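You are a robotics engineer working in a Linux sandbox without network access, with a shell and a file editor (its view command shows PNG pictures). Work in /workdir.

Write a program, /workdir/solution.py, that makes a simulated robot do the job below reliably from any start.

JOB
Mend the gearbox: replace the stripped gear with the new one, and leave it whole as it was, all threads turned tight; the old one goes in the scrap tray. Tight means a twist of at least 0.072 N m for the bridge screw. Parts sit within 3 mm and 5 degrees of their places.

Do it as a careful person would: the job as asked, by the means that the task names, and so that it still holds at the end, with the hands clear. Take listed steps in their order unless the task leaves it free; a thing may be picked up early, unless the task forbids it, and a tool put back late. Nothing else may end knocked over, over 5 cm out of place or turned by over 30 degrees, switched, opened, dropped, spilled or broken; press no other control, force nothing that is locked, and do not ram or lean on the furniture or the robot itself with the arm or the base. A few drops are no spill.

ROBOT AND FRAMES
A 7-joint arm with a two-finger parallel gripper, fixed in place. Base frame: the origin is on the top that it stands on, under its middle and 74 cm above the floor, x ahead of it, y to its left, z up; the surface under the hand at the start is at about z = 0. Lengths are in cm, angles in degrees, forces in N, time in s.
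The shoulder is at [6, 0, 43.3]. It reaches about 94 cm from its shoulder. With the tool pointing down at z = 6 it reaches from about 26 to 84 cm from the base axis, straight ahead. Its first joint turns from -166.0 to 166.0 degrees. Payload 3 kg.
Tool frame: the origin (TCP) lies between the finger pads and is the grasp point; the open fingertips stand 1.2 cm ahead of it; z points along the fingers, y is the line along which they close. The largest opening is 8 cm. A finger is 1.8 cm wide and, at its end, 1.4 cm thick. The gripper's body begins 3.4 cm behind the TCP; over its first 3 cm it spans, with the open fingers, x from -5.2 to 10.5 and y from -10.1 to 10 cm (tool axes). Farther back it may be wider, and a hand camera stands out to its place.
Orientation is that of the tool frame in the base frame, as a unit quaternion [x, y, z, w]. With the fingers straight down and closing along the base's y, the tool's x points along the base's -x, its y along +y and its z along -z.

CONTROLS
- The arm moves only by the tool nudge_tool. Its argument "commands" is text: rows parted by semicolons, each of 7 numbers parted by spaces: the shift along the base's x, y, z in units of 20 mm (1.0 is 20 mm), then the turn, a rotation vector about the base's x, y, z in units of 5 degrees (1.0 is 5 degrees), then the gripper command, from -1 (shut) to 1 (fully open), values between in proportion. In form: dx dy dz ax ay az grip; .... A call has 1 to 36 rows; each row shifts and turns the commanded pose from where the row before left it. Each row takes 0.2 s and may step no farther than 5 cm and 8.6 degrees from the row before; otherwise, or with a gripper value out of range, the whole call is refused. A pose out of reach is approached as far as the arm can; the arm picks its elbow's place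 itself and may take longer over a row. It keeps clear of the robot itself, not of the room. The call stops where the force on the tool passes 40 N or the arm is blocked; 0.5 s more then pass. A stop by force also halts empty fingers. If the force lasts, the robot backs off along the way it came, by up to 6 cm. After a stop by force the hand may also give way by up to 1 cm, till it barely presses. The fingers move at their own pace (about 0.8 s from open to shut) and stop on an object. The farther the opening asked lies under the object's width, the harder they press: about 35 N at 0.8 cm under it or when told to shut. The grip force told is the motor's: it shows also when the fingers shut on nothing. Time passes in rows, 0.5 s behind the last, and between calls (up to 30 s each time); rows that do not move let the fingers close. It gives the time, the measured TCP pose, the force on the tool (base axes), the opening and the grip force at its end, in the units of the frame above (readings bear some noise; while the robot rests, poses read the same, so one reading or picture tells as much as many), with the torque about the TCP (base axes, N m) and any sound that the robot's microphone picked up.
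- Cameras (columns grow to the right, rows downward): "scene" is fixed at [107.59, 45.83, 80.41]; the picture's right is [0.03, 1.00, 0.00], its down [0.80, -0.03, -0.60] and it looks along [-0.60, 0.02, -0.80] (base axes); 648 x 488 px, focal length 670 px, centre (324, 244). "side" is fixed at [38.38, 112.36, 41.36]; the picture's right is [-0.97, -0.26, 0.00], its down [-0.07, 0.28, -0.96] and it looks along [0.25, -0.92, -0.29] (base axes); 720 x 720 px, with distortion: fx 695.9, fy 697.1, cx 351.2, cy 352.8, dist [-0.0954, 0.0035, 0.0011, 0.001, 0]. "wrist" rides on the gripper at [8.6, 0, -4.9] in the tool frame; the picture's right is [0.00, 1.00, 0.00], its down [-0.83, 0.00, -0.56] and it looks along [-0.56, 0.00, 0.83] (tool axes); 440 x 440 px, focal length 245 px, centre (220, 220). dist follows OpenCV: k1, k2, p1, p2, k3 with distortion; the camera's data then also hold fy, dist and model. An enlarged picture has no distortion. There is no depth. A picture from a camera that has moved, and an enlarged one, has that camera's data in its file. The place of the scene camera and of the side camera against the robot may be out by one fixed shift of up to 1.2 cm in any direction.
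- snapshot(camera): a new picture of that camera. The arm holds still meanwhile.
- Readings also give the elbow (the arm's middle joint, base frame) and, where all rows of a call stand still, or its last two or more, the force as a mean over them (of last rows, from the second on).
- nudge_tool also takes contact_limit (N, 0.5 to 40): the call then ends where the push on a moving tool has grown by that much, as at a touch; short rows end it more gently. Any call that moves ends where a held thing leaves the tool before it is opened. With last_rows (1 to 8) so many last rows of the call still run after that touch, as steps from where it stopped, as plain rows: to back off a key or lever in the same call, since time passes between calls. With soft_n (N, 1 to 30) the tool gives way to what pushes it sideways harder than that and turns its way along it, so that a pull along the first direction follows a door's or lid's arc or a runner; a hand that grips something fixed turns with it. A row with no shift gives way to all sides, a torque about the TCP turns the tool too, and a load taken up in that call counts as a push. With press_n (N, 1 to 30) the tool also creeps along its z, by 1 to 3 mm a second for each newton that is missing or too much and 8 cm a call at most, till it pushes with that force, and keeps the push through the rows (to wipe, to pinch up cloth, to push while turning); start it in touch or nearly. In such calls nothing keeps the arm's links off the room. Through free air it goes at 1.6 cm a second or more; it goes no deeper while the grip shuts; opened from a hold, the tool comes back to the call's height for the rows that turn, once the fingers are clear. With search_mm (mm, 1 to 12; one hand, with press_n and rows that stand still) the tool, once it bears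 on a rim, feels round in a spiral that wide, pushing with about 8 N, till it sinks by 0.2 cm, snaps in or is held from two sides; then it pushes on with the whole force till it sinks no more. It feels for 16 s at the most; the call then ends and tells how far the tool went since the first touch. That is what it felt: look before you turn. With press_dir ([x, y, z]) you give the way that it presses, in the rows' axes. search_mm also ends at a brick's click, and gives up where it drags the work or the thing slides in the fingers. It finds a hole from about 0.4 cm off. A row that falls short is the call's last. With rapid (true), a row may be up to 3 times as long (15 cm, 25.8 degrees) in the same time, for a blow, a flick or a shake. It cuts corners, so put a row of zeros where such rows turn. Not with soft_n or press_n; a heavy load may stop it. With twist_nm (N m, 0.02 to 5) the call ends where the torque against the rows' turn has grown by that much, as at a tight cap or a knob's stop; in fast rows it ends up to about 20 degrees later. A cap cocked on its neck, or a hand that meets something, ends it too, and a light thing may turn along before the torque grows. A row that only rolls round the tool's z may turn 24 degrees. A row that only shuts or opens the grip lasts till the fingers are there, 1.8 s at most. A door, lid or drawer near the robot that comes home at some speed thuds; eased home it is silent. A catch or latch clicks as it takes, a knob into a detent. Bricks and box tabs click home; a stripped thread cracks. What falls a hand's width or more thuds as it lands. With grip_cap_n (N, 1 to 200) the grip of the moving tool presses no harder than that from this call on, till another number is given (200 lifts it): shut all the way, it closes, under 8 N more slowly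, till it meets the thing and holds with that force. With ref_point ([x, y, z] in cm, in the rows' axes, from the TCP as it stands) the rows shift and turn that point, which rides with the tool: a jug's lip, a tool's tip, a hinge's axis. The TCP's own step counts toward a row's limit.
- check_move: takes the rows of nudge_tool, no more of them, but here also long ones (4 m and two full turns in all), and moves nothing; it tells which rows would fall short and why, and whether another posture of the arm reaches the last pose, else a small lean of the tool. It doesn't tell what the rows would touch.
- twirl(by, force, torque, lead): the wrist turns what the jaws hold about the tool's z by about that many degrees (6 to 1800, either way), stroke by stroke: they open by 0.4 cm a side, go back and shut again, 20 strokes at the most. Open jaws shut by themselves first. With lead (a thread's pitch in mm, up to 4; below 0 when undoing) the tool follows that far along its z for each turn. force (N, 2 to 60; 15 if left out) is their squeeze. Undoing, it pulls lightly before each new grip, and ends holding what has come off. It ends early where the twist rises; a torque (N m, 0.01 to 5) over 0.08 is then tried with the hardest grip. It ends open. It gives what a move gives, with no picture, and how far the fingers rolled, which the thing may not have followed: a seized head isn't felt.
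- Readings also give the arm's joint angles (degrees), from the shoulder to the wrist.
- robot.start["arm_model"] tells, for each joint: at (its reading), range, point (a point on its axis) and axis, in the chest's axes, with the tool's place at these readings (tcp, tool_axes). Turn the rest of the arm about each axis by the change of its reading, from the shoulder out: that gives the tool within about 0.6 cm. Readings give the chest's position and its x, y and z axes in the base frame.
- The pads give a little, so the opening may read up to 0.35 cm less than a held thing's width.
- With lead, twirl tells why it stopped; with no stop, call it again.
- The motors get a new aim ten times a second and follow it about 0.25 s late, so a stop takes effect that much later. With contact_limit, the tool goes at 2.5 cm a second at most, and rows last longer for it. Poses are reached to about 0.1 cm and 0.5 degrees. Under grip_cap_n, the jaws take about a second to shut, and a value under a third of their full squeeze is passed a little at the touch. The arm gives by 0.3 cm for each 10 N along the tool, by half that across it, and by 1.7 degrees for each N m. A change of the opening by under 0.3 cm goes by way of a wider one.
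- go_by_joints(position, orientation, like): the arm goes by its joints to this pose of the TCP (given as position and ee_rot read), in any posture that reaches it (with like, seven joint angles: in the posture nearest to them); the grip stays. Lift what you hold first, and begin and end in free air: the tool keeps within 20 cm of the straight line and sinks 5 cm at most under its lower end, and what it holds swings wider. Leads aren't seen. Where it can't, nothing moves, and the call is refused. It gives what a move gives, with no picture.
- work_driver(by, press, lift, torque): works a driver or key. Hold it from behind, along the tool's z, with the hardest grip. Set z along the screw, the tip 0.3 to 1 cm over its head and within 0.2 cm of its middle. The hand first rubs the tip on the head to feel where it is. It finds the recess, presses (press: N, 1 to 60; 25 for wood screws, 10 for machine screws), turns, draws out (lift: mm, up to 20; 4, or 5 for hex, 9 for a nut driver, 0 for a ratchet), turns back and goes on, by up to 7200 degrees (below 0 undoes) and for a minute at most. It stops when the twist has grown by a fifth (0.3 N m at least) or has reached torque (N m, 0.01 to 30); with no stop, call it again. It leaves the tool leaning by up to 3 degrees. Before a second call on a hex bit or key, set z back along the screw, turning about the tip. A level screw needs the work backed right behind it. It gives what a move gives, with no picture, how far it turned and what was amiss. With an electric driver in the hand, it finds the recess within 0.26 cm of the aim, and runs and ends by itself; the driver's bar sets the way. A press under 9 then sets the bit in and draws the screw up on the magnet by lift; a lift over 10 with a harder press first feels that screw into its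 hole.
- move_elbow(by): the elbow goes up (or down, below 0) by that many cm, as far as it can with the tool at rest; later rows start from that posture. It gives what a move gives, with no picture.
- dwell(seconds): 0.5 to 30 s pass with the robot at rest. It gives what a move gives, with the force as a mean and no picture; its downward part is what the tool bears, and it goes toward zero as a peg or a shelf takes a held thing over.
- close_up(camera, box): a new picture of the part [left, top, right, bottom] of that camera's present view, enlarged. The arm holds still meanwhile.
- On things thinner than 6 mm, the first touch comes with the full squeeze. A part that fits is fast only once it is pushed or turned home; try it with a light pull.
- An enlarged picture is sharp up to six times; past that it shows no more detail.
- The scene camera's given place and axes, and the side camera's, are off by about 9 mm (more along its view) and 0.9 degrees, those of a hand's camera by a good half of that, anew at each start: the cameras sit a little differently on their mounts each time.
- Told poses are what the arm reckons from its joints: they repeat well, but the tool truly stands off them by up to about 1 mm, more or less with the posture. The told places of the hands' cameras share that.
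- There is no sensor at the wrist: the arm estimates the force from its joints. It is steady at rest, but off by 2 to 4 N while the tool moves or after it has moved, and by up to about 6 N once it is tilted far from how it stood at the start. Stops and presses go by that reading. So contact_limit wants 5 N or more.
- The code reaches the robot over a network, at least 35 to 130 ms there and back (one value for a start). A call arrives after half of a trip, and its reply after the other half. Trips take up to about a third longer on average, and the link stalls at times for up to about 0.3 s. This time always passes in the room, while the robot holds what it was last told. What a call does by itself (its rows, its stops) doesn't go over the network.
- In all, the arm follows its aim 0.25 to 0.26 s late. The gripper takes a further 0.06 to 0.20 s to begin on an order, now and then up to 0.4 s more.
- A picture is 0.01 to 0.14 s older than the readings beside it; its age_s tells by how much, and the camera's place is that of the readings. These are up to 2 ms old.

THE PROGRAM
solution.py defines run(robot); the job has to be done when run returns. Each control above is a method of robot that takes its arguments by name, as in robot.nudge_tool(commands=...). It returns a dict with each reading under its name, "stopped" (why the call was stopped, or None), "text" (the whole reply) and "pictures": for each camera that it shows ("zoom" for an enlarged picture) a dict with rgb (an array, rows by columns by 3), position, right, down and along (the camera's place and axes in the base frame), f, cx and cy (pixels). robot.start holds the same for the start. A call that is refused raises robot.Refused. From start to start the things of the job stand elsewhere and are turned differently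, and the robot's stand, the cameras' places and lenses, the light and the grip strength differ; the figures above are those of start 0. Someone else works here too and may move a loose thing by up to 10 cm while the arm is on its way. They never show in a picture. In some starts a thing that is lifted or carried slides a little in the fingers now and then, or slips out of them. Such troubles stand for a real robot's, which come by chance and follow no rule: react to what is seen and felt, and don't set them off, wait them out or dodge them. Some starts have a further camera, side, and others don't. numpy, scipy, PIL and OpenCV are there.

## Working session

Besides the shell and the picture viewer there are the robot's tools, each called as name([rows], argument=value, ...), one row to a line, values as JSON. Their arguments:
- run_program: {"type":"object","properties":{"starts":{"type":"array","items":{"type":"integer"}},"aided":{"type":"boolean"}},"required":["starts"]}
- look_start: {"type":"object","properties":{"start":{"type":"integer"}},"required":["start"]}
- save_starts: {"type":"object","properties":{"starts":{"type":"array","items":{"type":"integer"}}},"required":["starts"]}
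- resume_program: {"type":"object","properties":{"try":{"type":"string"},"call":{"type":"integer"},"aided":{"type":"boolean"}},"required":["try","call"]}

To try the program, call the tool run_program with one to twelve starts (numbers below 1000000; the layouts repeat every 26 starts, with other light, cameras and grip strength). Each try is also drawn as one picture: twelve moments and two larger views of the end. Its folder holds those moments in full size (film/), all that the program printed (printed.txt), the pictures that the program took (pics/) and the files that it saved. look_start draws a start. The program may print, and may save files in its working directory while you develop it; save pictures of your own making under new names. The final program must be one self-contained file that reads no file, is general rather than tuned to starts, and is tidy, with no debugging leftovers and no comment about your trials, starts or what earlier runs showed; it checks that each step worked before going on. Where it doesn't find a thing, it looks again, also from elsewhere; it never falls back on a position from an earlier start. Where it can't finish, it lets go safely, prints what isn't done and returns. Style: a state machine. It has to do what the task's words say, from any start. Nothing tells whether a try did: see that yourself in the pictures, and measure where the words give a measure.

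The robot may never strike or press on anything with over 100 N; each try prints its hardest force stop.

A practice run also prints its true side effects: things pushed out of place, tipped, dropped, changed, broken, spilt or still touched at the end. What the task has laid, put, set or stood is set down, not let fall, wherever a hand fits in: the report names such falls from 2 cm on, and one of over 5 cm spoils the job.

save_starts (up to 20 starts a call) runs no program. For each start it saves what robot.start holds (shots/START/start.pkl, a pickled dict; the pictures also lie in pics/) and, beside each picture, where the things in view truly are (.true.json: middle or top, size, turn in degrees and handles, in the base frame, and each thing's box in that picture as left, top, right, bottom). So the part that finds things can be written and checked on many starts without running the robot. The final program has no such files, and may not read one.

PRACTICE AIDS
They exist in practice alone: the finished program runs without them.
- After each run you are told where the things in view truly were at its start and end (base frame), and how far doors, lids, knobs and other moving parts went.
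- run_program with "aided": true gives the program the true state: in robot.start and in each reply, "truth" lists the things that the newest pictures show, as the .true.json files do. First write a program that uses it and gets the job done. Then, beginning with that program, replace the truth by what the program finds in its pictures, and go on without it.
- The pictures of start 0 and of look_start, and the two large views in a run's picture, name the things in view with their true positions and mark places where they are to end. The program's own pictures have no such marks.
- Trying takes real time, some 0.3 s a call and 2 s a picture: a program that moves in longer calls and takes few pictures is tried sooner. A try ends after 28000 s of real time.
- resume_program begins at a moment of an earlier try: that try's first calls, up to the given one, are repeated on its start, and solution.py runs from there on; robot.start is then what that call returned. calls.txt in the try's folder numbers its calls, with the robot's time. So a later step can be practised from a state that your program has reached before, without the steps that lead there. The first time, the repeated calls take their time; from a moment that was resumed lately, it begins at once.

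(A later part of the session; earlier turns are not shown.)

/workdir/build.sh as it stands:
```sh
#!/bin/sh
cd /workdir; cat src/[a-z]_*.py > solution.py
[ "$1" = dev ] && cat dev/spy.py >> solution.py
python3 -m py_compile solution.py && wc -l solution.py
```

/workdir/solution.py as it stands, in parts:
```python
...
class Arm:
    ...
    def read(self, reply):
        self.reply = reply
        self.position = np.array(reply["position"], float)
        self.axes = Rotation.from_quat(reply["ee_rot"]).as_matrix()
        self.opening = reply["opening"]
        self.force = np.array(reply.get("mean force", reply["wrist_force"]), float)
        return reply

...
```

run_program(starts=[0,3,264,265,266,267], aided=true)

```text
start 0: the program ran to its end; ended at 1093 s after 414 calls; force stops 0; side effects: none; picture: runs/081_start0/film.png
truly, at the start (base frame, cm): steel pinion middle [60.0, 44.7, 5.8], turned 135.0 degrees; new gear middle [73.4, 45.5, 1.6], turned 70.0 degrees; brass gear middle [54.6, 50.1, 6.3], turned 135.0 degrees; bridge plate middle [57.3, 47.4, 7.7], turned 135.0 degrees; bridge screw middle [62.9, 41.8, 7.6], turned 135.0 degrees; bridge screw middle [51.7, 53.0, 7.6], turned 135.0 degrees; stripped gear middle [57.1, 47.2, 5.8], turned 135.0 degrees; scrap top [63.3, 29.6, 0.4], turned 76.0 degrees; leaflet middle [36.4, 15.6, 13.3], turned 150.0 degrees; scrap tray middle [63.3, 29.6, 1.4], turned 76.0 degrees; label roll middle [63.6, -14.1, 13.5], turned 135.0 degrees
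truly, at the end (base frame, cm): steel pinion middle [60.0, 44.7, 5.8], turned 135.0 degrees; new gear middle [57.3, 47.4, 5.8], turned -45.0 degrees; brass gear middle [54.6, 50.1, 6.3], turned 135.0 degrees; bridge plate middle [57.3, 47.4, 7.7], turned 135.0 degrees; bridge screw middle [62.9, 41.8, 7.6], turned 166.0 degrees; bridge screw middle [51.7, 53.0, 7.6], turned 90.0 degrees; stripped gear middle [63.4, 29.3, 2.0], turned 137.0 degrees; scrap top [63.3, 29.6, 0.4], turned 76.0 degrees; cross screwdriver middle [43.1, 57.0, 1.5], turned -112.0 degrees; scrap tray middle [63.3, 29.6, 1.4], turned 76.0 degrees; leaflet middle [36.4, 15.6, 13.3], turned 150.0 degrees
in [-176]
in [105]
at the end screw 0 grip 35.2 0.072:held hand0.2 [165]>[165] | 0.085:FREE hand6.7 [165]>[166]
at the end screw 1 grip 35.5 0.072:held hand0.6 [89]>[89] | 0.085:held hand0.5 [89]>[89] | 0.1:held hand0.6 [89]>[89] | 0.115:FREE hand7.2 [89]>[90]
t 1093.2 calls 414

start 3: the program ran to its end; ended at 1101 s after 407 calls; force stops 1, the hardest at 40 N; side effects: none; picture: runs/081_start3/film.png
truly, at the start (base frame, cm): steel pinion middle [45.8, 37.6, 5.8], turned 135.0 degrees; new gear middle [66.1, 35.8, 1.6], turned -7.0 degrees; brass gear middle [40.4, 43.0, 6.3], turned 135.0 degrees; bridge plate middle [43.1, 40.3, 7.7], turned 135.0 degrees; bridge screw middle [48.7, 34.7, 7.6], turned 135.0 degrees; bridge screw middle [37.5, 45.9, 7.6], turned 135.0 degrees; stripped gear middle [43.0, 40.1, 5.8], turned 135.0 degrees; scrap top [56.1, 20.4, 0.4], turned -3.0 degrees; leaflet middle [24.6, 20.1, 13.3], turned 134.0 degrees; scrap tray middle [56.1, 20.4, 1.4], turned -3.0 degrees; cross screwdriver middle [31.3, 51.3, 1.5], turned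 -135.0 degrees
truly, at the end (base frame, cm): steel pinion middle [45.8, 37.6, 5.8], turned 135.0 degrees; new gear middle [43.1, 40.3, 5.8], turned -73.0 degrees; brass gear middle [40.4, 43.0, 6.3], turned 135.0 degrees; bridge plate middle [43.2, 40.3, 7.7], turned 135.0 degrees; bridge screw middle [48.7, 34.7, 7.6], turned 168.0 degrees; bridge screw middle [37.5, 45.9, 7.6], turned 136.0 degrees; stripped gear middle [56.2, 20.1, 2.0], turned 136.0 degrees; scrap top [56.1, 20.4, 0.4], turned -3.0 degrees; cross screwdriver middle [31.3, 51.3, 1.5], turned -135.0 degrees; leaflet middle [24.6, 20.1, 13.3], turned 134.0 degrees; scrap tray middle [56.1, 20.4, 1.4], turned -3.0 degrees
fit_new_gear: the fingers have missed the new gear
in [-167]
in [161]
at the end screw 0 grip 20.0 0.072:FREE hand6.8 [168]>[168]
at the end screw 1 grip 20.4 0.072:FREE hand6.6 [136]>[136]
t 1100.5 calls 407

start 264: the program ran to its end; ended at 1131 s after 416 calls; force stops 0; side effects: none; picture: runs/081_start264/film.png
truly, at the start (base frame, cm): steel pinion middle [52.9, 37.6, 5.8], turned 135.0 degrees; new gear middle [79.3, 38.5, 1.6], turned 25.0 degrees; brass gear middle [47.5, 43.0, 6.3], turned 135.0 degrees; bridge plate middle [50.2, 40.3, 7.7], turned 135.0 degrees; bridge screw middle [55.8, 34.7, 7.6], turned 135.0 degrees; bridge screw middle [44.6, 45.9, 7.6], turned 135.0 degrees; stripped gear middle [50.0, 40.1, 5.8], turned 135.0 degrees; scrap top [72.5, 26.2, 0.4], turned -50.0 degrees; label roll middle [56.6, -21.2, 13.5], turned 135.0 degrees; label printer power switch middle [38.8, -32.9, 16.9], turned to 0.0 degrees (shut 0.0, open 90.0); label printer print key middle [41.2, -36.4, 16.7], slid to -0.0 (shut 0.0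, open 0.2); leaflet middle [27.7, 24.2, 13.3], turned 139.0 degrees
truly, at the end (base frame, cm): steel pinion middle [52.9, 37.6, 5.8], turned 135.0 degrees; new gear middle [50.2, 40.3, 5.8], turned -45.0 degrees; brass gear middle [47.5, 43.0, 6.3], turned 135.0 degrees; bridge plate middle [50.2, 40.4, 7.7], turned 135.0 degrees; bridge screw middle [55.8, 34.7, 7.6], turned 171.0 degrees; bridge screw middle [44.6, 45.9, 7.6], turned 89.0 degrees; stripped gear middle [72.9, 26.2, 2.0], turned -8.0 degrees; scrap top [72.5, 26.2, 0.4], turned -50.0 degrees; cross screwdriver middle [32.5, 57.9, 1.5], turned -127.0 degrees; leaflet middle [27.7, 24.2, 13.3], turned 139.0 degrees; scrap tray middle [72.5, 26.2, 1.4], turned -50.0 degrees
truly, parts that move: label printer power switch turns from 0 (shut) to 90 (open) degrees: 0 at the start, 0 to 0 on the way, 0 at the end; label printer print key slides from 0 (shut) to 2 (open) mm: -0 at the start, -0 to -0 on the way, -0 at the end
in [-168]
in [107]
at the end screw 0 grip 29.9 0.072:held hand1.3 [169]>[169] | 0.085:held hand0.6 [169]>[169] | 0.1:held hand2.7 [169]>[170] | 0.115:held hand0.7 [170]>[170] | 0.13:held hand3.2 [170]>[170]
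at the end screw 1 grip 30.2 0.072:held hand0.3 [88]>[88] | 0.085:held hand0.6 [88]>[88] | 0.1:held hand2.4 [88]>[88] | 0.115:held hand2.8 [88]>[88] | 0.13:FREE hand6.8 [88]>[88]
t 1130.9 calls 416

start 265: the program ran to its end; ended at 1123 s after 425 calls; force stops 1, the hardest at 40 N; side effects: none; picture: runs/081_start265/film.png
truly, at the start (base frame, cm): steel pinion middle [45.8, 51.8, 5.8], turned 135.0 degrees; new gear middle [43.8, 65.3, 1.6], turned 6.0 degrees; brass gear middle [40.4, 57.1, 6.3], turned 135.0 degrees; bridge plate middle [43.1, 54.4, 7.7], turned 135.0 degrees; bridge screw middle [48.7, 48.9, 7.6], turned 135.0 degrees; bridge screw middle [37.5, 60.0, 7.6], turned 135.0 degrees; stripped gear middle [43.0, 54.3, 5.8], turned 135.0 degrees; scrap top [71.1, 46.8, 0.4], turned 23.0 degrees; leaflet middle [18.0, 31.9, 13.3], turned 123.0 degrees; scrap tray middle [71.1, 46.8, 1.4], turned 23.0 degrees
truly, at the end (base frame, cm): steel pinion middle [45.8, 51.8, 5.8], turned 135.0 degrees; new gear middle [43.2, 54.4, 5.8], turned -74.0 degrees; brass gear middle [40.5, 57.2, 6.3], turned 135.0 degrees; bridge plate middle [43.2, 54.5, 7.7], turned 135.0 degrees; bridge screw middle [48.7, 48.9, 7.6], turned 171.0 degrees; bridge screw middle [37.5, 60.0, 7.6], turned 78.0 degrees; stripped gear middle [70.1, 45.7, 2.0], turned -168.0 degrees; scrap top [71.1, 46.8, 0.4], turned 23.0 degrees; cross screwdriver middle [29.6, 75.0, 1.5], turned -148.0 degrees; leaflet middle [18.0, 31.9, 13.3], turned 123.0 degrees; scrap tray middle [71.1, 46.8, 1.4], turned 23.0 degrees
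in [-166]
in [98]
at the end screw 0 grip 26.7 0.072:held hand2.4 [170]>[170] | 0.085:held hand3.2 [170]>[170] | 0.1:held hand1.1 [170]>[170] | 0.115:held hand5.0 [170]>[171] | 0.13:FREE hand6.8 [171]>[171]
at the end screw 1 grip 27.2 0.072:held hand1.0 [75]>[75] | 0.085:held hand1.8 [75]>[76] | 0.1:held hand2.3 [76]>[76] | 0.115:held hand2.7 [76]>[77] | 0.13:FREE hand7.2 [77]>[78]
t 1123.0 calls 425

start 266: the program ran to its end; ended at 1098 s after 409 calls; force stops 0; side effects: none; picture: runs/081_start266/film.png
truly, at the start (base frame, cm): steel pinion middle [52.9, 37.6, 5.8], turned 135.0 degrees; new gear middle [70.8, 39.0, 1.6], turned 15.0 degrees; brass gear middle [47.5, 43.0, 6.3], turned 135.0 degrees; bridge plate middle [50.2, 40.3, 7.7], turned 135.0 degrees; bridge screw middle [55.8, 34.7, 7.6], turned 135.0 degrees; bridge screw middle [44.6, 45.9, 7.6], turned 135.0 degrees; stripped gear middle [50.0, 40.1, 5.8], turned 135.0 degrees; scrap top [65.1, 25.2, 0.4], turned 130.0 degrees; label roll middle [56.6, -21.2, 13.5], turned 135.0 degrees
truly, at the end (base frame, cm): steel pinion middle [52.9, 37.6, 5.8], turned 135.0 degrees; new gear middle [50.2, 40.3, 5.8], turned -74.0 degrees; brass gear middle [47.5, 43.0, 6.3], turned -45.0 degrees; bridge plate middle [50.2, 40.3, 7.7], turned 135.0 degrees; bridge screw middle [55.8, 34.7, 7.6], turned 167.0 degrees; bridge screw middle [44.6, 45.9, 7.6], turned 93.0 degrees; stripped gear middle [65.4, 24.8, 2.0], turned 133.0 degrees; scrap top [65.1, 25.2, 0.4], turned 130.0 degrees; cross screwdriver middle [36.6, 52.7, 1.5], turned -125.0 degrees; leaflet middle [24.9, 23.2, 13.3], turned 124.0 degrees; scrap tray middle [65.1, 25.2, 1.4], turned 130.0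 degrees
in [-169]
in [112]
at the end screw 0 grip 28.9 0.072:held hand0.5 [166]>[166] | 0.085:held hand0.6 [166]>[167] | 0.1:FREE hand7.1 [167]>[167]
at the end screw 1 grip 28.9 0.072:held hand0.7 [92]>[92] | 0.085:held hand1.2 [92]>[92] | 0.1:held hand1.6 [92]>[92] | 0.115:FREE hand6.8 [92]>[93]
t 1098.1 calls 409

start 267: the program ran to its end; ended at 1112 s after 417 calls; force stops 0; side effects: none; picture: runs/081_start267/film.png
truly, at the start (base frame, cm): steel pinion middle [60.0, 44.7, 5.8], turned 135.0 degrees; new gear middle [67.2, 49.1, 1.6], turned -72.0 degrees; brass gear middle [54.6, 50.1, 6.3], turned 135.0 degrees; bridge plate middle [57.3, 47.4, 7.7], turned 135.0 degrees; bridge screw middle [62.9, 41.8, 7.6], turned 135.0 degrees; bridge screw middle [51.7, 53.0, 7.6], turned 135.0 degrees; stripped gear middle [57.1, 47.2, 5.8], turned 135.0 degrees; scrap top [78.6, 37.2, 0.4], turned 135.0 degrees; leaflet middle [37.4, 26.6, 13.3], turned 137.0 degrees; cross screwdriver middle [38.4, 60.2, 1.5], turned -112.0 degrees
truly, at the end (base frame, cm): steel pinion middle [60.0, 44.7, 5.8], turned 135.0 degrees; new gear middle [57.3, 47.4, 5.8], turned -170.0 degrees; brass gear middle [54.6, 50.1, 6.3], turned -140.0 degrees; bridge plate middle [57.3, 47.4, 7.7], turned 135.0 degrees; bridge screw middle [62.9, 41.8, 7.6], turned 165.0 degrees; bridge screw middle [51.7, 53.0, 7.6], turned 169.0 degrees; stripped gear middle [77.5, 36.2, 2.0], turned -153.0 degrees; scrap top [78.6, 37.2, 0.4], turned 135.0 degrees; cross screwdriver middle [38.4, 60.2, 1.5], turned -112.0 degrees; leaflet middle [37.4, 26.6, 13.3], turned 137.0 degrees; scrap tray middle [78.6, 37.2, 1.4], turned 135.0 degrees
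in [-173]
in [-173]
at the end screw 0 grip 35.1 0.072:held hand0.3 [164]>[165] | 0.085:FREE hand7.0 [165]>[165]
at the end screw 1 grip 34.7 0.072:held hand0.5 [168]>[168] | 0.085:FREE hand6.9 [168]>[169]
t 1111.9 calls 417
```

```bash
cd /workdir && ./build.sh && grep -n "TWISTS\|Spy\|_probe" solution.py; awk 'length>110' solution.py | wc -l; python - <<'E'
import re,glob
for d in sorted(glob.glob('runs/081_*')):
    out=[]
    for k in '01':
        eng=last=None
        for l in open(d+'/log.txt'):
            m=re.search(r'\|screw%s \[([^\]]*)\] y(-?\d+)'%k,l)
            if not m: continue
            who=l.split()[1].split('/')[-1]; y=int(m.group(2))
            if who=='screw_in' and eng is None: eng=last
            if who=='tighten': fin=y
            last=y
        out.append((eng-fin)%360)
    print(d,'degrees past the seat',out)
E
ls runs | tail -3
```

```text
1431 solution.py
760:TWISTS = 6                  # each slow twist draws the screw a little tighter
1419:        for _ in range(2 * TWISTS):
1424:            screw.tight = twists == TWISTS
0
runs/081_start0 degrees past the seat [42, 42]
runs/081_start264 degrees past the seat [40, 42]
runs/081_start265 degrees past the seat [41, 38]
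runs/081_start266 degrees past the seat [40, 40]
runs/081_start267 degrees past the seat [44, 47]
runs/081_start3 degrees past the seat [39, 38]
081_start266
081_start267
081_start3
```

```bash
cd /workdir; ls; wc -l solution.py; md5sum solution.py; grep -n "TWISTS" solution.py; python -c "import ast;ast.parse(open('solution.py').read());print('ok')"
```

```text
__pycache__
build.sh
dev
pics
runs
shots
solution.py
solution_077.py
src
src_v1
src_v2
src_v3
src_v4
src_v5
src_v6
start0
1431 solution.py
e3f7b919a529377119438d2330bb3ca5  solution.py
760:TWISTS = 6                  # each slow twist draws the screw a little tighter
1419:        for _ in range(2 * TWISTS):
1424:            screw.tight = twists == TWISTS
ok
```

run_program(starts=[1024,1025,1026,1027,1028,1029,1030,1031,1032,1033,1034,1035], aided=false)

```text
start 1024: the program ran to its end; ended at 1035 s after 384 calls; force stops 1, the hardest at 40 N; side effects: none; picture: runs/082_start1024/film.png
truly, at the start (base frame, cm): steel pinion middle [52.9, 30.5, 5.8], turned 135.0 degrees; new gear middle [54.4, 40.2, 1.6], turned 173.0 degrees; brass gear middle [47.5, 35.9, 6.3], turned 135.0 degrees; bridge plate middle [50.2, 33.2, 7.7], turned 135.0 degrees; bridge screw middle [55.8, 27.6, 7.6], turned 135.0 degrees; bridge screw middle [44.6, 38.8, 7.6], turned 135.0 degrees; stripped gear middle [50.0, 33.1, 5.8], turned 135.0 degrees; scrap top [56.9, 5.6, 0.4], turned 143.0 degrees; leaflet middle [27.7, 18.7, 13.3], turned 134.0 degrees; cross screwdriver middle [40.6, 54.7, 1.5], turned -148.0 degrees
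truly, at the end (base frame, cm): steel pinion middle [52.9, 30.5, 5.8], turned 135.0 degrees; new gear middle [50.2, 33.2, 5.8], turned 107.0 degrees; brass gear middle [47.5, 35.9, 6.3], turned 135.0 degrees; bridge plate middle [50.3, 33.3, 7.7], turned 135.0 degrees; bridge screw middle [55.8, 27.6, 7.6], turned 82.0 degrees; bridge screw middle [44.6, 38.8, 7.6], turned 167.0 degrees; stripped gear middle [57.0, 5.0, 2.0], turned 176.0 degrees; scrap top [56.9, 5.6, 0.4], turned 143.0 degrees; leaflet middle [27.7, 18.7, 13.3], turned 134.0 degrees; scrap tray middle [56.9, 5.6, 1.4], turned 143.0 degrees; cross screwdriver middle [40.6, 54.7, 1.5], turned -148.0 degrees
The gearbox is mended.

start 1025: the program ran to its end; ended at 1035 s after 381 calls; force stops 0; side effects: none; picture: runs/082_start1025/film.png
truly, at the start (base frame, cm): steel pinion middle [63.5, 34.1, 5.8], turned 135.0 degrees; new gear middle [82.6, 32.4, 1.6], turned -172.0 degrees; brass gear middle [58.1, 39.5, 6.3], turned 135.0 degrees; bridge plate middle [60.8, 36.8, 7.7], turned 135.0 degrees; bridge screw middle [66.4, 31.2, 7.6], turned 135.0 degrees; bridge screw middle [55.2, 42.4, 7.6], turned 135.0 degrees; stripped gear middle [60.7, 36.6, 5.8], turned 135.0 degrees; scrap top [62.5, 16.5, 0.4], turned 97.0 degrees; leaflet middle [37.8, 10.9, 13.3], turned 130.0 degrees; cross screwdriver middle [43.6, 49.3, 1.5], turned -157.0 degrees
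truly, at the end (base frame, cm): steel pinion middle [63.5, 34.1, 5.8], turned 135.0 degrees; new gear middle [60.8, 36.8, 5.8], turned 136.0 degrees; brass gear middle [58.1, 39.4, 6.3], turned 134.0 degrees; bridge plate middle [60.8, 36.8, 7.7], turned 135.0 degrees; bridge screw middle [66.4, 31.2, 7.6], turned 80.0 degrees; bridge screw middle [55.2, 42.4, 7.6], turned 173.0 degrees; stripped gear middle [62.6, 16.0, 2.0], turned 135.0 degrees; scrap top [62.5, 16.5, 0.4], turned 97.0 degrees; leaflet middle [37.8, 10.9, 13.3], turned 130.0 degrees; scrap tray middle [62.5, 16.5, 1.4], turned 97.0 degrees; cross screwdriver middle [43.6, 49.3, 1.5], turned -157.0 degrees
The gearbox is mended.

start 1026: the program ran to its end; ended at 1052 s after 390 calls; force stops 0; side effects: none; picture: runs/082_start1026/film.png
truly, at the start (base frame, cm): steel pinion middle [56.4, 48.2, 5.8], turned 135.0 degrees; new gear middle [56.6, 59.1, 1.6], turned -32.0 degrees; brass gear middle [51.1, 53.6, 6.3], turned 135.0 degrees; bridge plate middle [53.7, 50.9, 7.7], turned 135.0 degrees; bridge screw middle [59.3, 45.3, 7.6], turned 135.0 degrees; bridge screw middle [48.2, 56.5, 7.6], turned 135.0 degrees; stripped gear middle [53.6, 50.8, 5.8], turned 135.0 degrees; scrap top [70.4, 38.2, 0.4], turned 70.0 degrees; label roll middle [60.1, -10.6, 13.5], turned 135.0 degrees; label printer power switch middle [42.4, -22.3, 16.9], turned to 0.0 degrees (shut 0.0, open 90.0); label printer print key middle [44.8, -25.8, 16.7], slid to -0.0 (shut 0.0, open 0.2); label printer lid middle [35.4, -37.4, 23.8], turned to -0.0 degrees (shut 0.0, open 100.0); leaflet middle [31.4, 25.5, 13.3], turned 138.0 degrees
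truly, at the end (base frame, cm): steel pinion middle [56.4, 48.2, 5.8], turned 135.0 degrees; new gear middle [53.7, 50.9, 5.8], turned -170.0 degrees; brass gear middle [51.1, 53.6, 6.3], turned 137.0 degrees; bridge plate middle [53.8, 51.0, 7.7], turned 135.0 degrees; bridge screw middle [59.3, 45.3, 7.6], turned 167.0 degrees; bridge screw middle [48.2, 56.5, 7.6], turned 173.0 degrees; stripped gear middle [70.4, 37.9, 2.0], turned 136.0 degrees; scrap top [70.4, 38.2, 0.4], turned 70.0 degrees; leaflet middle [31.4, 25.5, 13.3], turned 138.0 degrees; scrap tray middle [70.4, 38.2, 1.4], turned 70.0 degrees; cross screwdriver middle [46.6, 68.4, 1.5], turned -132.0 degrees
truly, parts that move: label printer power switch turns from 0 (shut) to 90 (open) degrees: 0 at the start, 0 to 0 on the way, 0 at the end; label printer print key slides from 0 (shut) to 2 (open) mm: -0 at the start, -0 to -0 on the way, -0 at the end; label printer lid turns from 0 (shut) to 100 (open) degrees: -0 at the start, -0 to -0 on the way, -0 at the end
The gearbox is mended.

start 1027: the program ran to its end; ended at 1068 s after 397 calls; force stops 1, the hardest at 40 N; side effects: none; picture: runs/082_start1027/film.png
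truly, at the start (base frame, cm): steel pinion middle [60.0, 44.7, 5.8], turned 135.0 degrees; new gear middle [59.9, 56.9, 1.6], turned 86.0 degrees; brass gear middle [54.6, 50.1, 6.3], turned 135.0 degrees; bridge plate middle [57.3, 47.4, 7.7], turned 135.0 degrees; bridge screw middle [62.9, 41.8, 7.6], turned 135.0 degrees; bridge screw middle [51.7, 53.0, 7.6], turned 135.0 degrees; stripped gear middle [57.1, 47.2, 5.8], turned 135.0 degrees; scrap top [75.4, 30.4, 0.4], turned 158.0 degrees; leaflet middle [41.6, 22.7, 13.3], turned 152.0 degrees; scrap tray middle [75.4, 30.4, 1.4], turned 158.0 degrees; label roll middle [63.6, -14.1, 13.5], turned 135.0 degrees
truly, at the end (base frame, cm): steel pinion middle [60.0, 44.7, 5.8], turned 135.0 degrees; new gear middle [57.3, 47.4, 5.8], turned -46.0 degrees; brass gear middle [54.6, 50.1, 6.3], turned 135.0 degrees; bridge plate middle [57.3, 47.4, 7.7], turned 135.0 degrees; bridge screw middle [62.9, 41.8, 7.6], turned 166.0 degrees; bridge screw middle [51.7, 53.0, 7.6], turned 172.0 degrees; stripped gear middle [74.3, 29.4, 2.0], turned 173.0 degrees; scrap top [75.4, 30.4, 0.4], turned 158.0 degrees; leaflet middle [41.6, 22.7, 13.3], turned 152.0 degrees; cross screwdriver middle [48.1, 58.5, 1.5], turned -130.0 degrees; scrap tray middle [75.4, 30.4, 1.4], turned 158.0 degrees
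fit_new_gear: the new gear has slipped out
The gearbox is mended.

start 1028: the program ran to its end; ended at 1113 s after 408 calls; force stops 0; side effects: none; picture: runs/082_start1028/film.png
truly, at the start (base frame, cm): steel pinion middle [56.4, 41.2, 5.8], turned 135.0 degrees; new gear middle [40.4, 40.8, 1.6], turned -136.0 degrees; brass gear middle [51.1, 46.5, 6.3], turned 135.0 degrees; bridge plate middle [53.7, 43.8, 7.7], turned 135.0 degrees; bridge screw middle [59.3, 38.3, 7.6], turned 135.0 degrees; bridge screw middle [48.2, 49.4, 7.6], turned 135.0 degrees; stripped gear middle [53.6, 43.7, 5.8], turned 135.0 degrees; scrap top [62.3, 23.9, 0.4], turned 128.0 degrees; leaflet middle [29.1, 20.0, 13.3], turned 142.0 degrees
truly, at the end (base frame, cm): steel pinion middle [56.4, 41.2, 5.8], turned 135.0 degrees; new gear middle [53.8, 43.8, 5.8], turned -45.0 degrees; brass gear middle [51.1, 46.5, 6.3], turned 135.0 degrees; bridge plate middle [53.8, 43.9, 7.7], turned 135.0 degrees; bridge screw middle [59.3, 38.3, 7.6], turned 93.0 degrees; bridge screw middle [48.2, 49.4, 7.6], turned 169.0 degrees; stripped gear middle [62.3, 23.5, 2.0], turned 132.0 degrees; scrap top [62.3, 23.9, 0.4], turned 128.0 degrees; leaflet middle [29.1, 20.0, 13.3], turned 142.0 degrees; scrap tray middle [62.3, 23.9, 1.4], turned 128.0 degrees
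fit_bridge: the bridge does not go onto its shaft
The gearbox is mended.

start 1029: the program ran to its end; ended at 1053 s after 390 calls; force stops 1, the hardest at 40 N; side effects: none; picture: runs/082_start1029/film.png
truly, at the start (base frame, cm): steel pinion middle [10.8, 64.0, 5.8], turned 180.0 degrees; new gear middle [17.0, 71.6, 1.6], turned 37.0 degrees; brass gear middle [3.2, 64.0, 6.3], turned 180.0 degrees; bridge plate middle [7.0, 64.0, 7.7], turned 180.0 degrees; bridge screw middle [14.9, 64.0, 7.6], turned 180.0 degrees; bridge screw middle [-0.9, 64.0, 7.6], turned 180.0 degrees; stripped gear middle [7.0, 63.8, 5.8], turned 180.0 degrees; scrap top [30.8, 72.0, 0.4], turned 112.0 degrees; leaflet middle [9.5, 40.5, 13.3], turned -173.0 degrees
truly, at the end (base frame, cm): steel pinion middle [10.8, 64.0, 5.8], turned 180.0 degrees; new gear middle [7.0, 64.0, 5.8], turned -28.0 degrees; brass gear middle [3.2, 64.0, 6.3], turned 151.0 degrees; bridge plate middle [7.0, 64.0, 7.7], turned -180.0 degrees; bridge screw middle [14.9, 64.0, 7.6], turned -151.0 degrees; bridge screw middle [-0.9, 64.0, 7.6], turned -145.0 degrees; stripped gear middle [30.7, 70.7, 2.0], turned -154.0 degrees; scrap top [30.8, 72.0, 0.4], turned 112.0 degrees; leaflet middle [9.5, 40.5, 13.3], turned -173.0 degrees
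The gearbox is mended.

start 1030: the program ran to its end; ended at 1045 s after 385 calls; force stops 0; side effects: none; picture: runs/082_start1030/film.png
truly, at the start (base frame, cm): steel pinion middle [60.0, 37.6, 5.8], turned 135.0 degrees; new gear middle [67.9, 41.0, 1.6], turned -65.0 degrees; brass gear middle [54.6, 43.0, 6.3], turned 135.0 degrees; bridge plate middle [57.3, 40.3, 7.7], turned 135.0 degrees; bridge screw middle [62.9, 34.7, 7.6], turned 135.0 degrees; bridge screw middle [51.7, 45.9, 7.6], turned 135.0 degrees; stripped gear middle [57.1, 40.1, 5.8], turned 135.0 degrees; scrap top [77.8, 24.2, 0.4], turned 132.0 degrees; leaflet middle [41.4, 11.8, 13.3], turned 127.0 degrees; label roll middle [63.6, -21.2, 13.5], turned 135.0 degrees
truly, at the end (base frame, cm): steel pinion middle [60.0, 37.6, 5.8], turned 135.0 degrees; new gear middle [57.3, 40.3, 5.8], turned -170.0 degrees; brass gear middle [54.6, 43.0, 6.3], turned -43.0 degrees; bridge plate middle [57.3, 40.4, 7.7], turned 135.0 degrees; bridge screw middle [62.9, 34.7, 7.6], turned 158.0 degrees; bridge screw middle [51.7, 45.9, 7.6], turned 165.0 degrees; stripped gear middle [76.9, 23.7, 2.0], turned 88.0 degrees; scrap top [77.8, 24.2, 0.4], turned 132.0 degrees; leaflet middle [41.4, 11.8, 13.3], turned 127.0 degrees; cross screwdriver middle [37.9, 51.7, 1.5], turned -159.0 degrees
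The gearbox is mended.

start 1031: the program ran to its end; ended at 1044 s after 380 calls; force stops 1, the hardest at 40 N; side effects: none; picture: runs/082_start1031/film.png
truly, at the start (base frame, cm): steel pinion middle [56.4, 41.2, 5.8], turned 135.0 degrees; new gear middle [74.4, 38.6, 1.6], turned 174.0 degrees; brass gear middle [51.1, 46.5, 6.3], turned 135.0 degrees; bridge plate middle [53.7, 43.8, 7.7], turned 135.0 degrees; bridge screw middle [59.3, 38.3, 7.6], turned 135.0 degrees; bridge screw middle [48.2, 49.4, 7.6], turned 135.0 degrees; stripped gear middle [53.6, 43.7, 5.8], turned 135.0 degrees; scrap top [72.2, 23.2, 0.4], turned 140.0 degrees; label roll middle [60.1, -17.7, 13.5], turned 135.0 degrees; label printer power switch middle [42.4, -29.3, 16.9], turned to 0.0 degrees (shut 0.0, open 90.0); label printer print key middle [44.8, -32.9, 16.7], slid to -0.0 (shut 0.0, open 0.2); leaflet middle [38.2, 22.8, 13.3], turned 134.0 degrees
truly, at the end (base frame, cm): steel pinion middle [56.4, 41.2, 5.8], turned 135.0 degrees; new gear middle [53.8, 43.8, 5.8], turned 108.0 degrees; brass gear middle [51.1, 46.5, 6.3], turned 135.0 degrees; bridge plate middle [53.8, 43.9, 7.7], turned 135.0 degrees; bridge screw middle [59.3, 38.3, 7.6], turned 169.0 degrees; bridge screw middle [48.2, 49.4, 7.6], turned 167.0 degrees; stripped gear middle [72.5, 23.2, 2.0], turned -21.0 degrees; scrap top [72.2, 23.2, 0.4], turned 140.0 degrees; leaflet middle [38.2, 22.8, 13.3], turned 134.0 degrees
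truly, parts that move: label printer power switch turns from 0 (shut) to 90 (open) degrees: 0 at the start, 0 to 0 on the way, 0 at the end; label printer print key slides from 0 (shut) to 2 (open) mm: -0 at the start, -0 to -0 on the way, -0 at the end
The gearbox is mended.

start 1032: the program ran to its end; ended at 1059 s after 397 calls; force stops 0; side effects: none; picture: runs/082_start1032/film.png
truly, at the start (base frame, cm): steel pinion middle [60.0, 44.7, 5.8], turned 135.0 degrees; new gear middle [68.5, 46.8, 1.6], turned 55.0 degrees; brass gear middle [54.6, 50.1, 6.3], turned 135.0 degrees; bridge plate middle [57.3, 47.4, 7.7], turned 135.0 degrees; bridge screw middle [62.9, 41.8, 7.6], turned 135.0 degrees; bridge screw middle [51.7, 53.0, 7.6], turned 135.0 degrees; stripped gear middle [57.1, 47.2, 5.8], turned 135.0 degrees; scrap top [74.2, 29.8, 0.4], turned 166.0 degrees; leaflet middle [36.2, 26.6, 13.3], turned 117.0 degrees; label roll middle [63.6, -14.1, 13.5], turned 135.0 degrees
truly, at the end (base frame, cm): steel pinion middle [60.0, 44.7, 5.8], turned 135.0 degrees; new gear middle [57.3, 47.4, 5.8], turned -17.0 degrees; brass gear middle [54.6, 50.1, 6.3], turned 136.0 degrees; bridge plate middle [57.3, 47.4, 7.7], turned 135.0 degrees; bridge screw middle [62.9, 41.8, 7.6], turned 173.0 degrees; bridge screw middle [51.7, 53.0, 7.6], turned 167.0 degrees; stripped gear middle [74.4, 29.3, 2.0], turned 173.0 degrees; scrap top [74.2, 29.8, 0.4], turned 166.0 degrees; leaflet middle [36.2, 26.6, 13.3], turned 117.0 degrees; cross screwdriver middle [45.8, 59.0, 1.5], turned -123.0 degrees; scrap tray middle [74.2, 29.8, 1.4], turned 166.0 degrees
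fit_brass_gear: the fingers have missed the brass gear
The gearbox is mended.

start 1033: the program ran to its end; ended at 1022 s after 380 calls; force stops 1, the hardest at 40 N; side effects: none; picture: runs/082_start1033/film.png
truly, at the start (base frame, cm): steel pinion middle [52.9, 30.5, 5.8], turned 135.0 degrees; new gear middle [73.6, 28.1, 1.6], turned -46.0 degrees; brass gear middle [47.5, 35.9, 6.3], turned 135.0 degrees; bridge plate middle [50.2, 33.2, 7.7], turned 135.0 degrees; bridge screw middle [55.8, 27.6, 7.6], turned 135.0 degrees; bridge screw middle [44.6, 38.8, 7.6], turned 135.0 degrees; stripped gear middle [50.0, 33.1, 5.8], turned 135.0 degrees; scrap top [63.8, 16.0, 0.4], turned 134.0 degrees
truly, at the end (base frame, cm): steel pinion middle [52.9, 30.5, 5.8], turned 135.0 degrees; new gear middle [50.2, 33.2, 5.8], turned -73.0 degrees; brass gear middle [47.5, 35.9, 6.3], turned 134.0 degrees; bridge plate middle [50.2, 33.3, 7.7], turned 135.0 degrees; bridge screw middle [55.8, 27.6, 7.6], turned 86.0 degrees; bridge screw middle [44.6, 38.8, 7.6], turned 88.0 degrees; stripped gear middle [63.9, 15.9, 2.0], turned 105.0 degrees; scrap top [63.8, 16.0, 0.4], turned 134.0 degrees; leaflet middle [36.0, 9.0, 13.3], turned 149.0 degrees; scrap tray middle [63.8, 16.0, 1.4], turned 134.0 degrees; cross screwdriver middle [37.9, 52.3, 1.5], turned -132.0 degrees
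The gearbox is mended.

start 1034: the program ran to its end; ended at 1017 s after 376 calls; force stops 0; side effects: none; picture: runs/082_start1034/film.png
truly, at the start (base frame, cm): steel pinion middle [56.4, 27.0, 5.8], turned 135.0 degrees; new gear middle [62.1, 31.9, 1.6], turned -142.0 degrees; brass gear middle [51.1, 32.4, 6.3], turned 135.0 degrees; bridge plate middle [53.7, 29.7, 7.7], turned 135.0 degrees; bridge screw middle [59.3, 24.1, 7.6], turned 135.0 degrees; bridge screw middle [48.2, 35.3, 7.6], turned 135.0 degrees; stripped gear middle [53.6, 29.5, 5.8], turned 135.0 degrees; scrap top [66.8, 12.1, 0.4], turned 120.0 degrees; leaflet middle [39.0, 7.3, 13.3], turned 142.0 degrees; label roll middle [60.1, -31.8, 13.5], turned 135.0 degrees; scrap tray middle [66.8, 12.1, 1.4], turned 120.0 degrees
truly, at the end (base frame, cm): steel pinion middle [56.4, 27.0, 5.8], turned 135.0 degrees; new gear middle [53.7, 29.7, 5.8], turned -17.0 degrees; brass gear middle [51.1, 32.4, 6.3], turned 52.0 degrees; bridge plate middle [53.8, 29.7, 7.7], turned 135.0 degrees; bridge screw middle [59.3, 24.1, 7.6], turned 160.0 degrees; bridge screw middle [48.2, 35.3, 7.6], turned 80.0 degrees; stripped gear middle [66.9, 11.9, 2.0], turned 107.0 degrees; scrap top [66.8, 12.1, 0.4], turned 120.0 degrees; leaflet middle [39.0, 7.3, 13.3], turned 142.0 degrees; cross screwdriver middle [42.3, 46.1, 1.5], turned -132.0 degrees; scrap tray middle [66.8, 12.1, 1.4], turned 120.0 degrees
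The gearbox is mended.

start 1035: the program ran to its end; ended at 1044 s after 385 calls; force stops 0; side effects: none; picture: runs/082_start1035/film.png
truly, at the start (base frame, cm): steel pinion middle [60.0, 30.5, 5.8], turned 135.0 degrees; new gear middle [78.1, 14.1, 1.6], turned 3.0 degrees; brass gear middle [54.6, 35.9, 6.3], turned 135.0 degrees; bridge plate middle [57.3, 33.2, 7.7], turned 135.0 degrees; bridge screw middle [62.9, 27.6, 7.6], turned 135.0 degrees; bridge screw middle [51.7, 38.8, 7.6], turned 135.0 degrees; stripped gear middle [57.1, 33.1, 5.8], turned 135.0 degrees; scrap top [77.9, 31.5, 0.4], turned 49.0 degrees; leaflet middle [39.1, 10.4, 13.3], turned 126.0 degrees
truly, at the end (base frame, cm): steel pinion middle [60.0, 30.5, 5.8], turned 136.0 degrees; new gear middle [57.3, 33.2, 5.8], turned 162.0 degrees; brass gear middle [54.6, 35.9, 6.3], turned -45.0 degrees; bridge plate middle [57.3, 33.3, 7.7], turned 135.0 degrees; bridge screw middle [62.9, 27.6, 7.6], turned 170.0 degrees; bridge screw middle [51.7, 38.8, 7.6], turned 168.0 degrees; stripped gear middle [76.7, 30.8, 2.0], turned -162.0 degrees; scrap top [77.9, 31.5, 0.4], turned 49.0 degrees; leaflet middle [39.1, 10.4, 13.3], turned 126.0 degrees; cross screwdriver middle [44.7, 51.3, 1.5], turned -119.0 degrees
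The gearbox is mended.
```

View /workdir/runs/082_start1027/film.png

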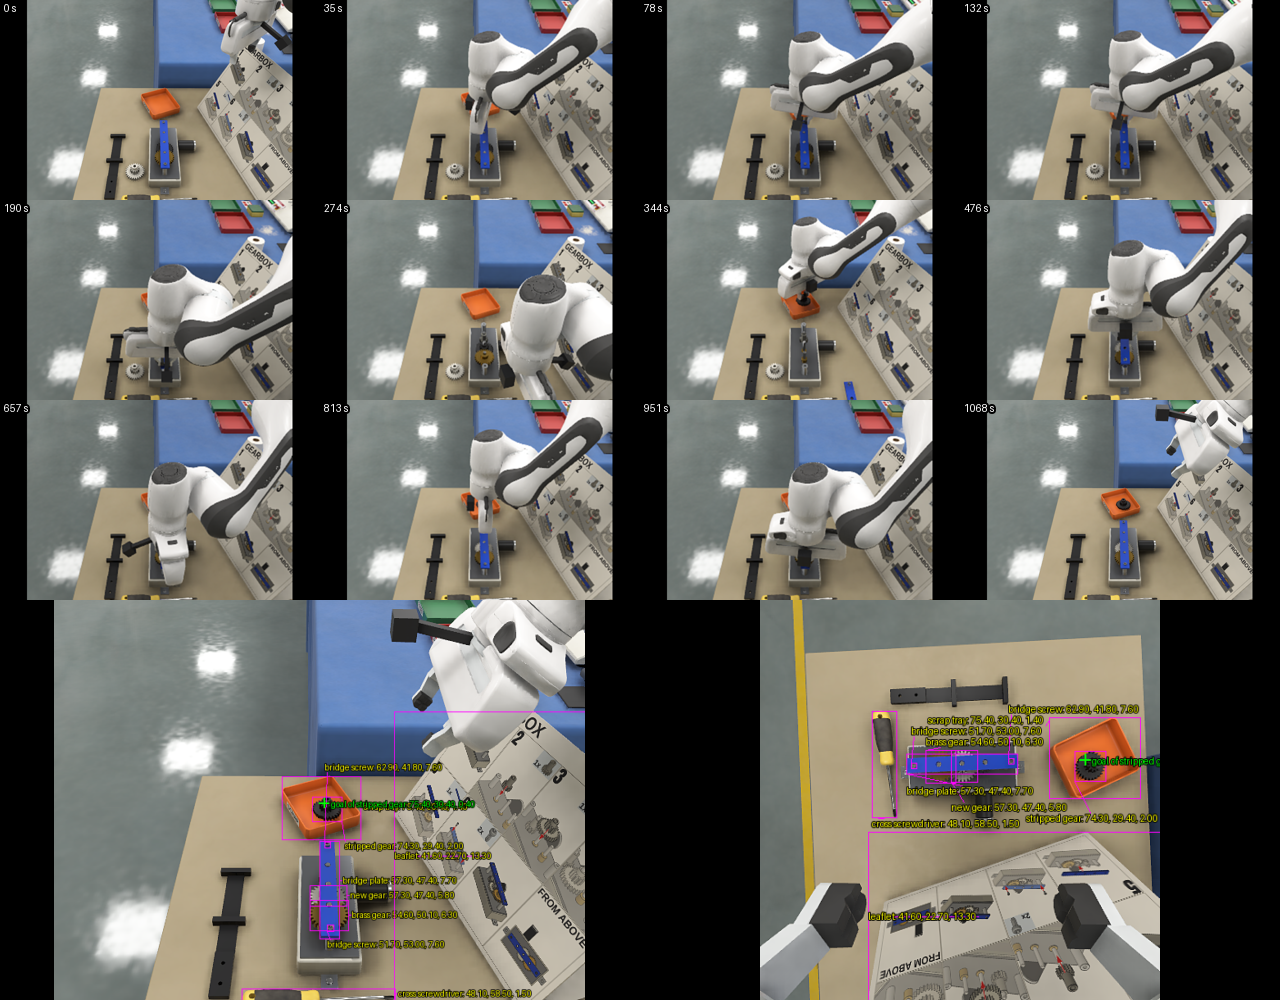

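View /workdir/runs/082_start1028/film.png

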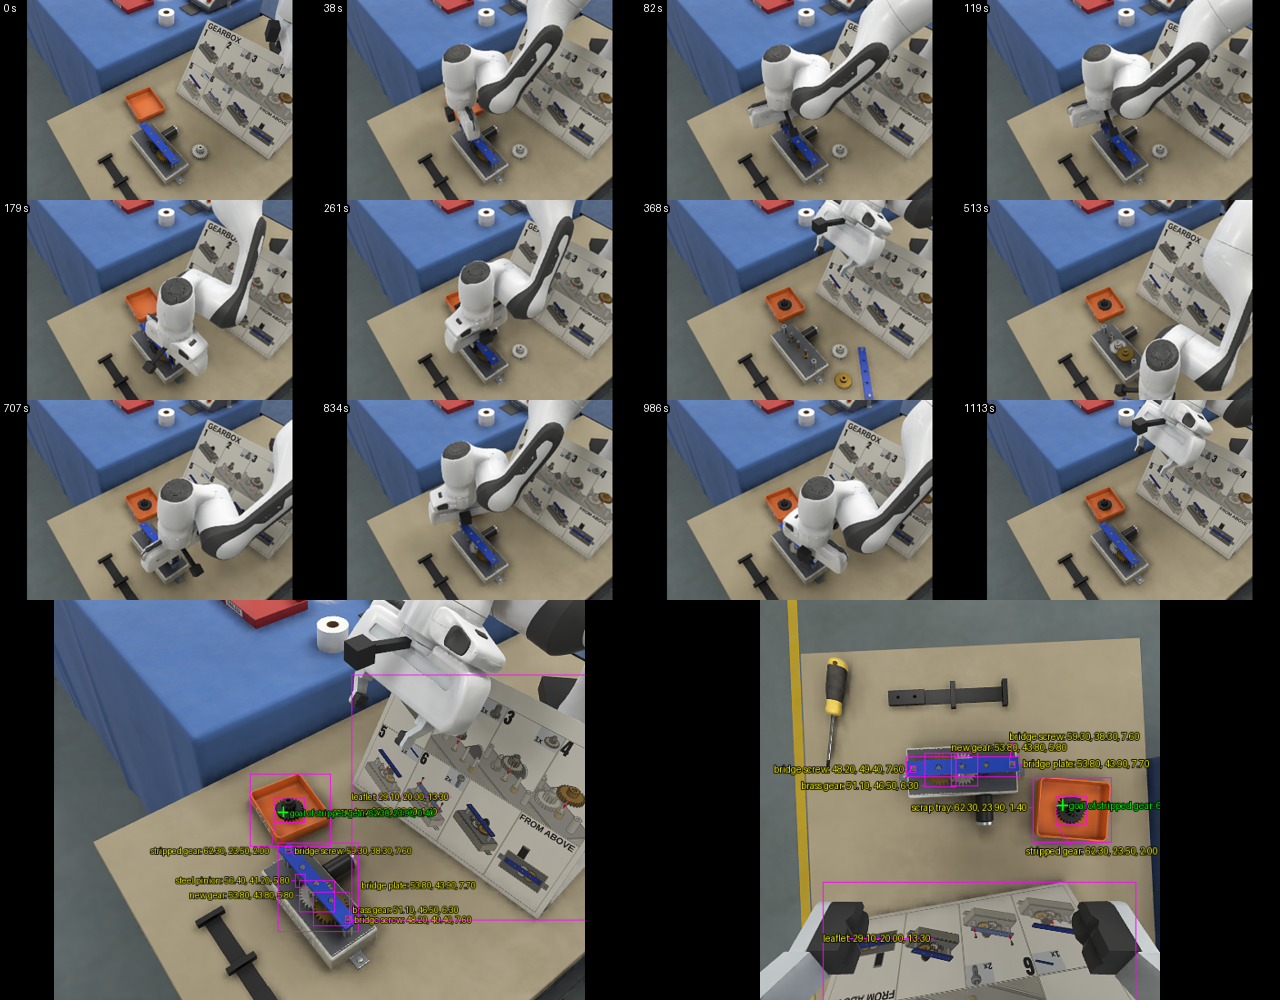

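```bash
cd /workdir; ls runs | tail -40; ls runs/082_start1028; for d in runs/082_*; do echo "$d: $(cat $d/printed.txt | tr '\n' '|')"; done; ls dev | head -100; for d in runs/081_*; do echo "== $d"; tail -30 $d/printed.txt; done | cut -c1-200 | head -150
```

```text
078_start1014
078_start1015
078_start1016
078_start1017
078_start1018
078_start1019
078_start1020
078_start1021
078_start1022
078_start1023
079_start0
079_start264
079_start265
079_start266
079_start267
079_start3
080_start0
080_start264
080_start265
080_start266
080_start267
080_start3
081_start0
081_start264
081_start265
081_start266
081_start267
081_start3
082_start1024
082_start1025
082_start1026
082_start1027
082_start1028
082_start1029
082_start1030
082_start1031
082_start1032
082_start1033
082_start1034
082_start1035
calls.txt
film
film.png
pics
printed.txt
solution.py
runs/082_start1024: The gearbox is mended.|
runs/082_start1025: The gearbox is mended.|
runs/082_start1026: The gearbox is mended.|
runs/082_start1027: fit_new_gear: the new gear has slipped out|The gearbox is mended.|
runs/082_start1028: fit_bridge: the bridge does not go onto its shaft|The gearbox is mended.|
runs/082_start1029: The gearbox is mended.|
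runs/082_start1030: The gearbox is mended.|
runs/082_start1031: The gearbox is mended.|
runs/082_start1032: fit_brass_gear: the fingers have missed the brass gear|The gearbox is mended.|
runs/082_start1033: The gearbox is mended.|
runs/082_start1034: The gearbox is mended.|
runs/082_start1035: The gearbox is mended.|
b1.py
base.py
base2.py
creep.py
ed.py
lib.py
m1.png
m1.py
m2.png
mont.py
mounts.pkl
moved.py
multi.py
o.png
pk.sh
probe.py
r.sh
resume.py
s1.py
s2.py
s3.py
s4.py
s5.py
screws.py
show.sh
spy.py
src_034
summ.py
t1.py
t10.py
t11.py
t12.py
t13.py
t2.py
t20.py
t21.py
t22.py
t23.py
t3.py
t4.py
t5.py
t6.py
t7.py
t8.py
t9.py
vis.py
x1.py
x2.py
== runs/081_start0
in [-176]
in [105]
at the end screw 0 grip 35.2 0.072:held hand0.2 [165]>[165] | 0.085:FREE hand6.7 [165]>[166]
at the end screw 1 grip 35.5 0.072:held hand0.6 [89]>[89] | 0.085:held hand0.5 [89]>[89] | 0.1:held hand0.6 [89]>[89] | 0.115:FREE hand7.2 [89]>[90]
t 1093.2 calls 414
== runs/081_start264
in [-168]
in [107]
at the end screw 0 grip 29.9 0.072:held hand1.3 [169]>[169] | 0.085:held hand0.6 [169]>[169] | 0.1:held hand2.7 [169]>[170] | 0.115:held hand0.7 [170]>[170] | 0.13:held hand3.2 [170]>[170]
at the end screw 1 grip 30.2 0.072:held hand0.3 [88]>[88] | 0.085:held hand0.6 [88]>[88] | 0.1:held hand2.4 [88]>[88] | 0.115:held hand2.8 [88]>[88] | 0.13:FREE hand6.8 [88]>[88]
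t 1130.9 calls 416
== runs/081_start265
in [-166]
in [98]
at the end screw 0 grip 26.7 0.072:held hand2.4 [170]>[170] | 0.085:held hand3.2 [170]>[170] | 0.1:held hand1.1 [170]>[170] | 0.115:held hand5.0 [170]>[171] | 0.13:FREE hand6.8 [171]>[171]
at the end screw 1 grip 27.2 0.072:held hand1.0 [75]>[75] | 0.085:held hand1.8 [75]>[76] | 0.1:held hand2.3 [76]>[76] | 0.115:held hand2.7 [76]>[77] | 0.13:FREE hand7.2 [77]>[78]
t 1123.0 calls 425
== runs/081_start266
in [-169]
in [112]
at the end screw 0 grip 28.9 0.072:held hand0.5 [166]>[166] | 0.085:held hand0.6 [166]>[167] | 0.1:FREE hand7.1 [167]>[167]
at the end screw 1 grip 28.9 0.072:held hand0.7 [92]>[92] | 0.085:held hand1.2 [92]>[92] | 0.1:held hand1.6 [92]>[92] | 0.115:FREE hand6.8 [92]>[93]
t 1098.1 calls 409
== runs/081_start267
in [-173]
in [-173]
at the end screw 0 grip 35.1 0.072:held hand0.3 [164]>[165] | 0.085:FREE hand7.0 [165]>[165]
at the end screw 1 grip 34.7 0.072:held hand0.5 [168]>[168] | 0.085:FREE hand6.9 [168]>[169]
t 1111.9 calls 417
== runs/081_start3
fit_new_gear: the fingers have missed the new gear
in [-167]
in [161]
at the end screw 0 grip 20.0 0.072:FREE hand6.8 [168]>[168]
at the end screw 1 grip 20.4 0.072:FREE hand6.6 [136]>[136]
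t 1100.5 calls 407
```

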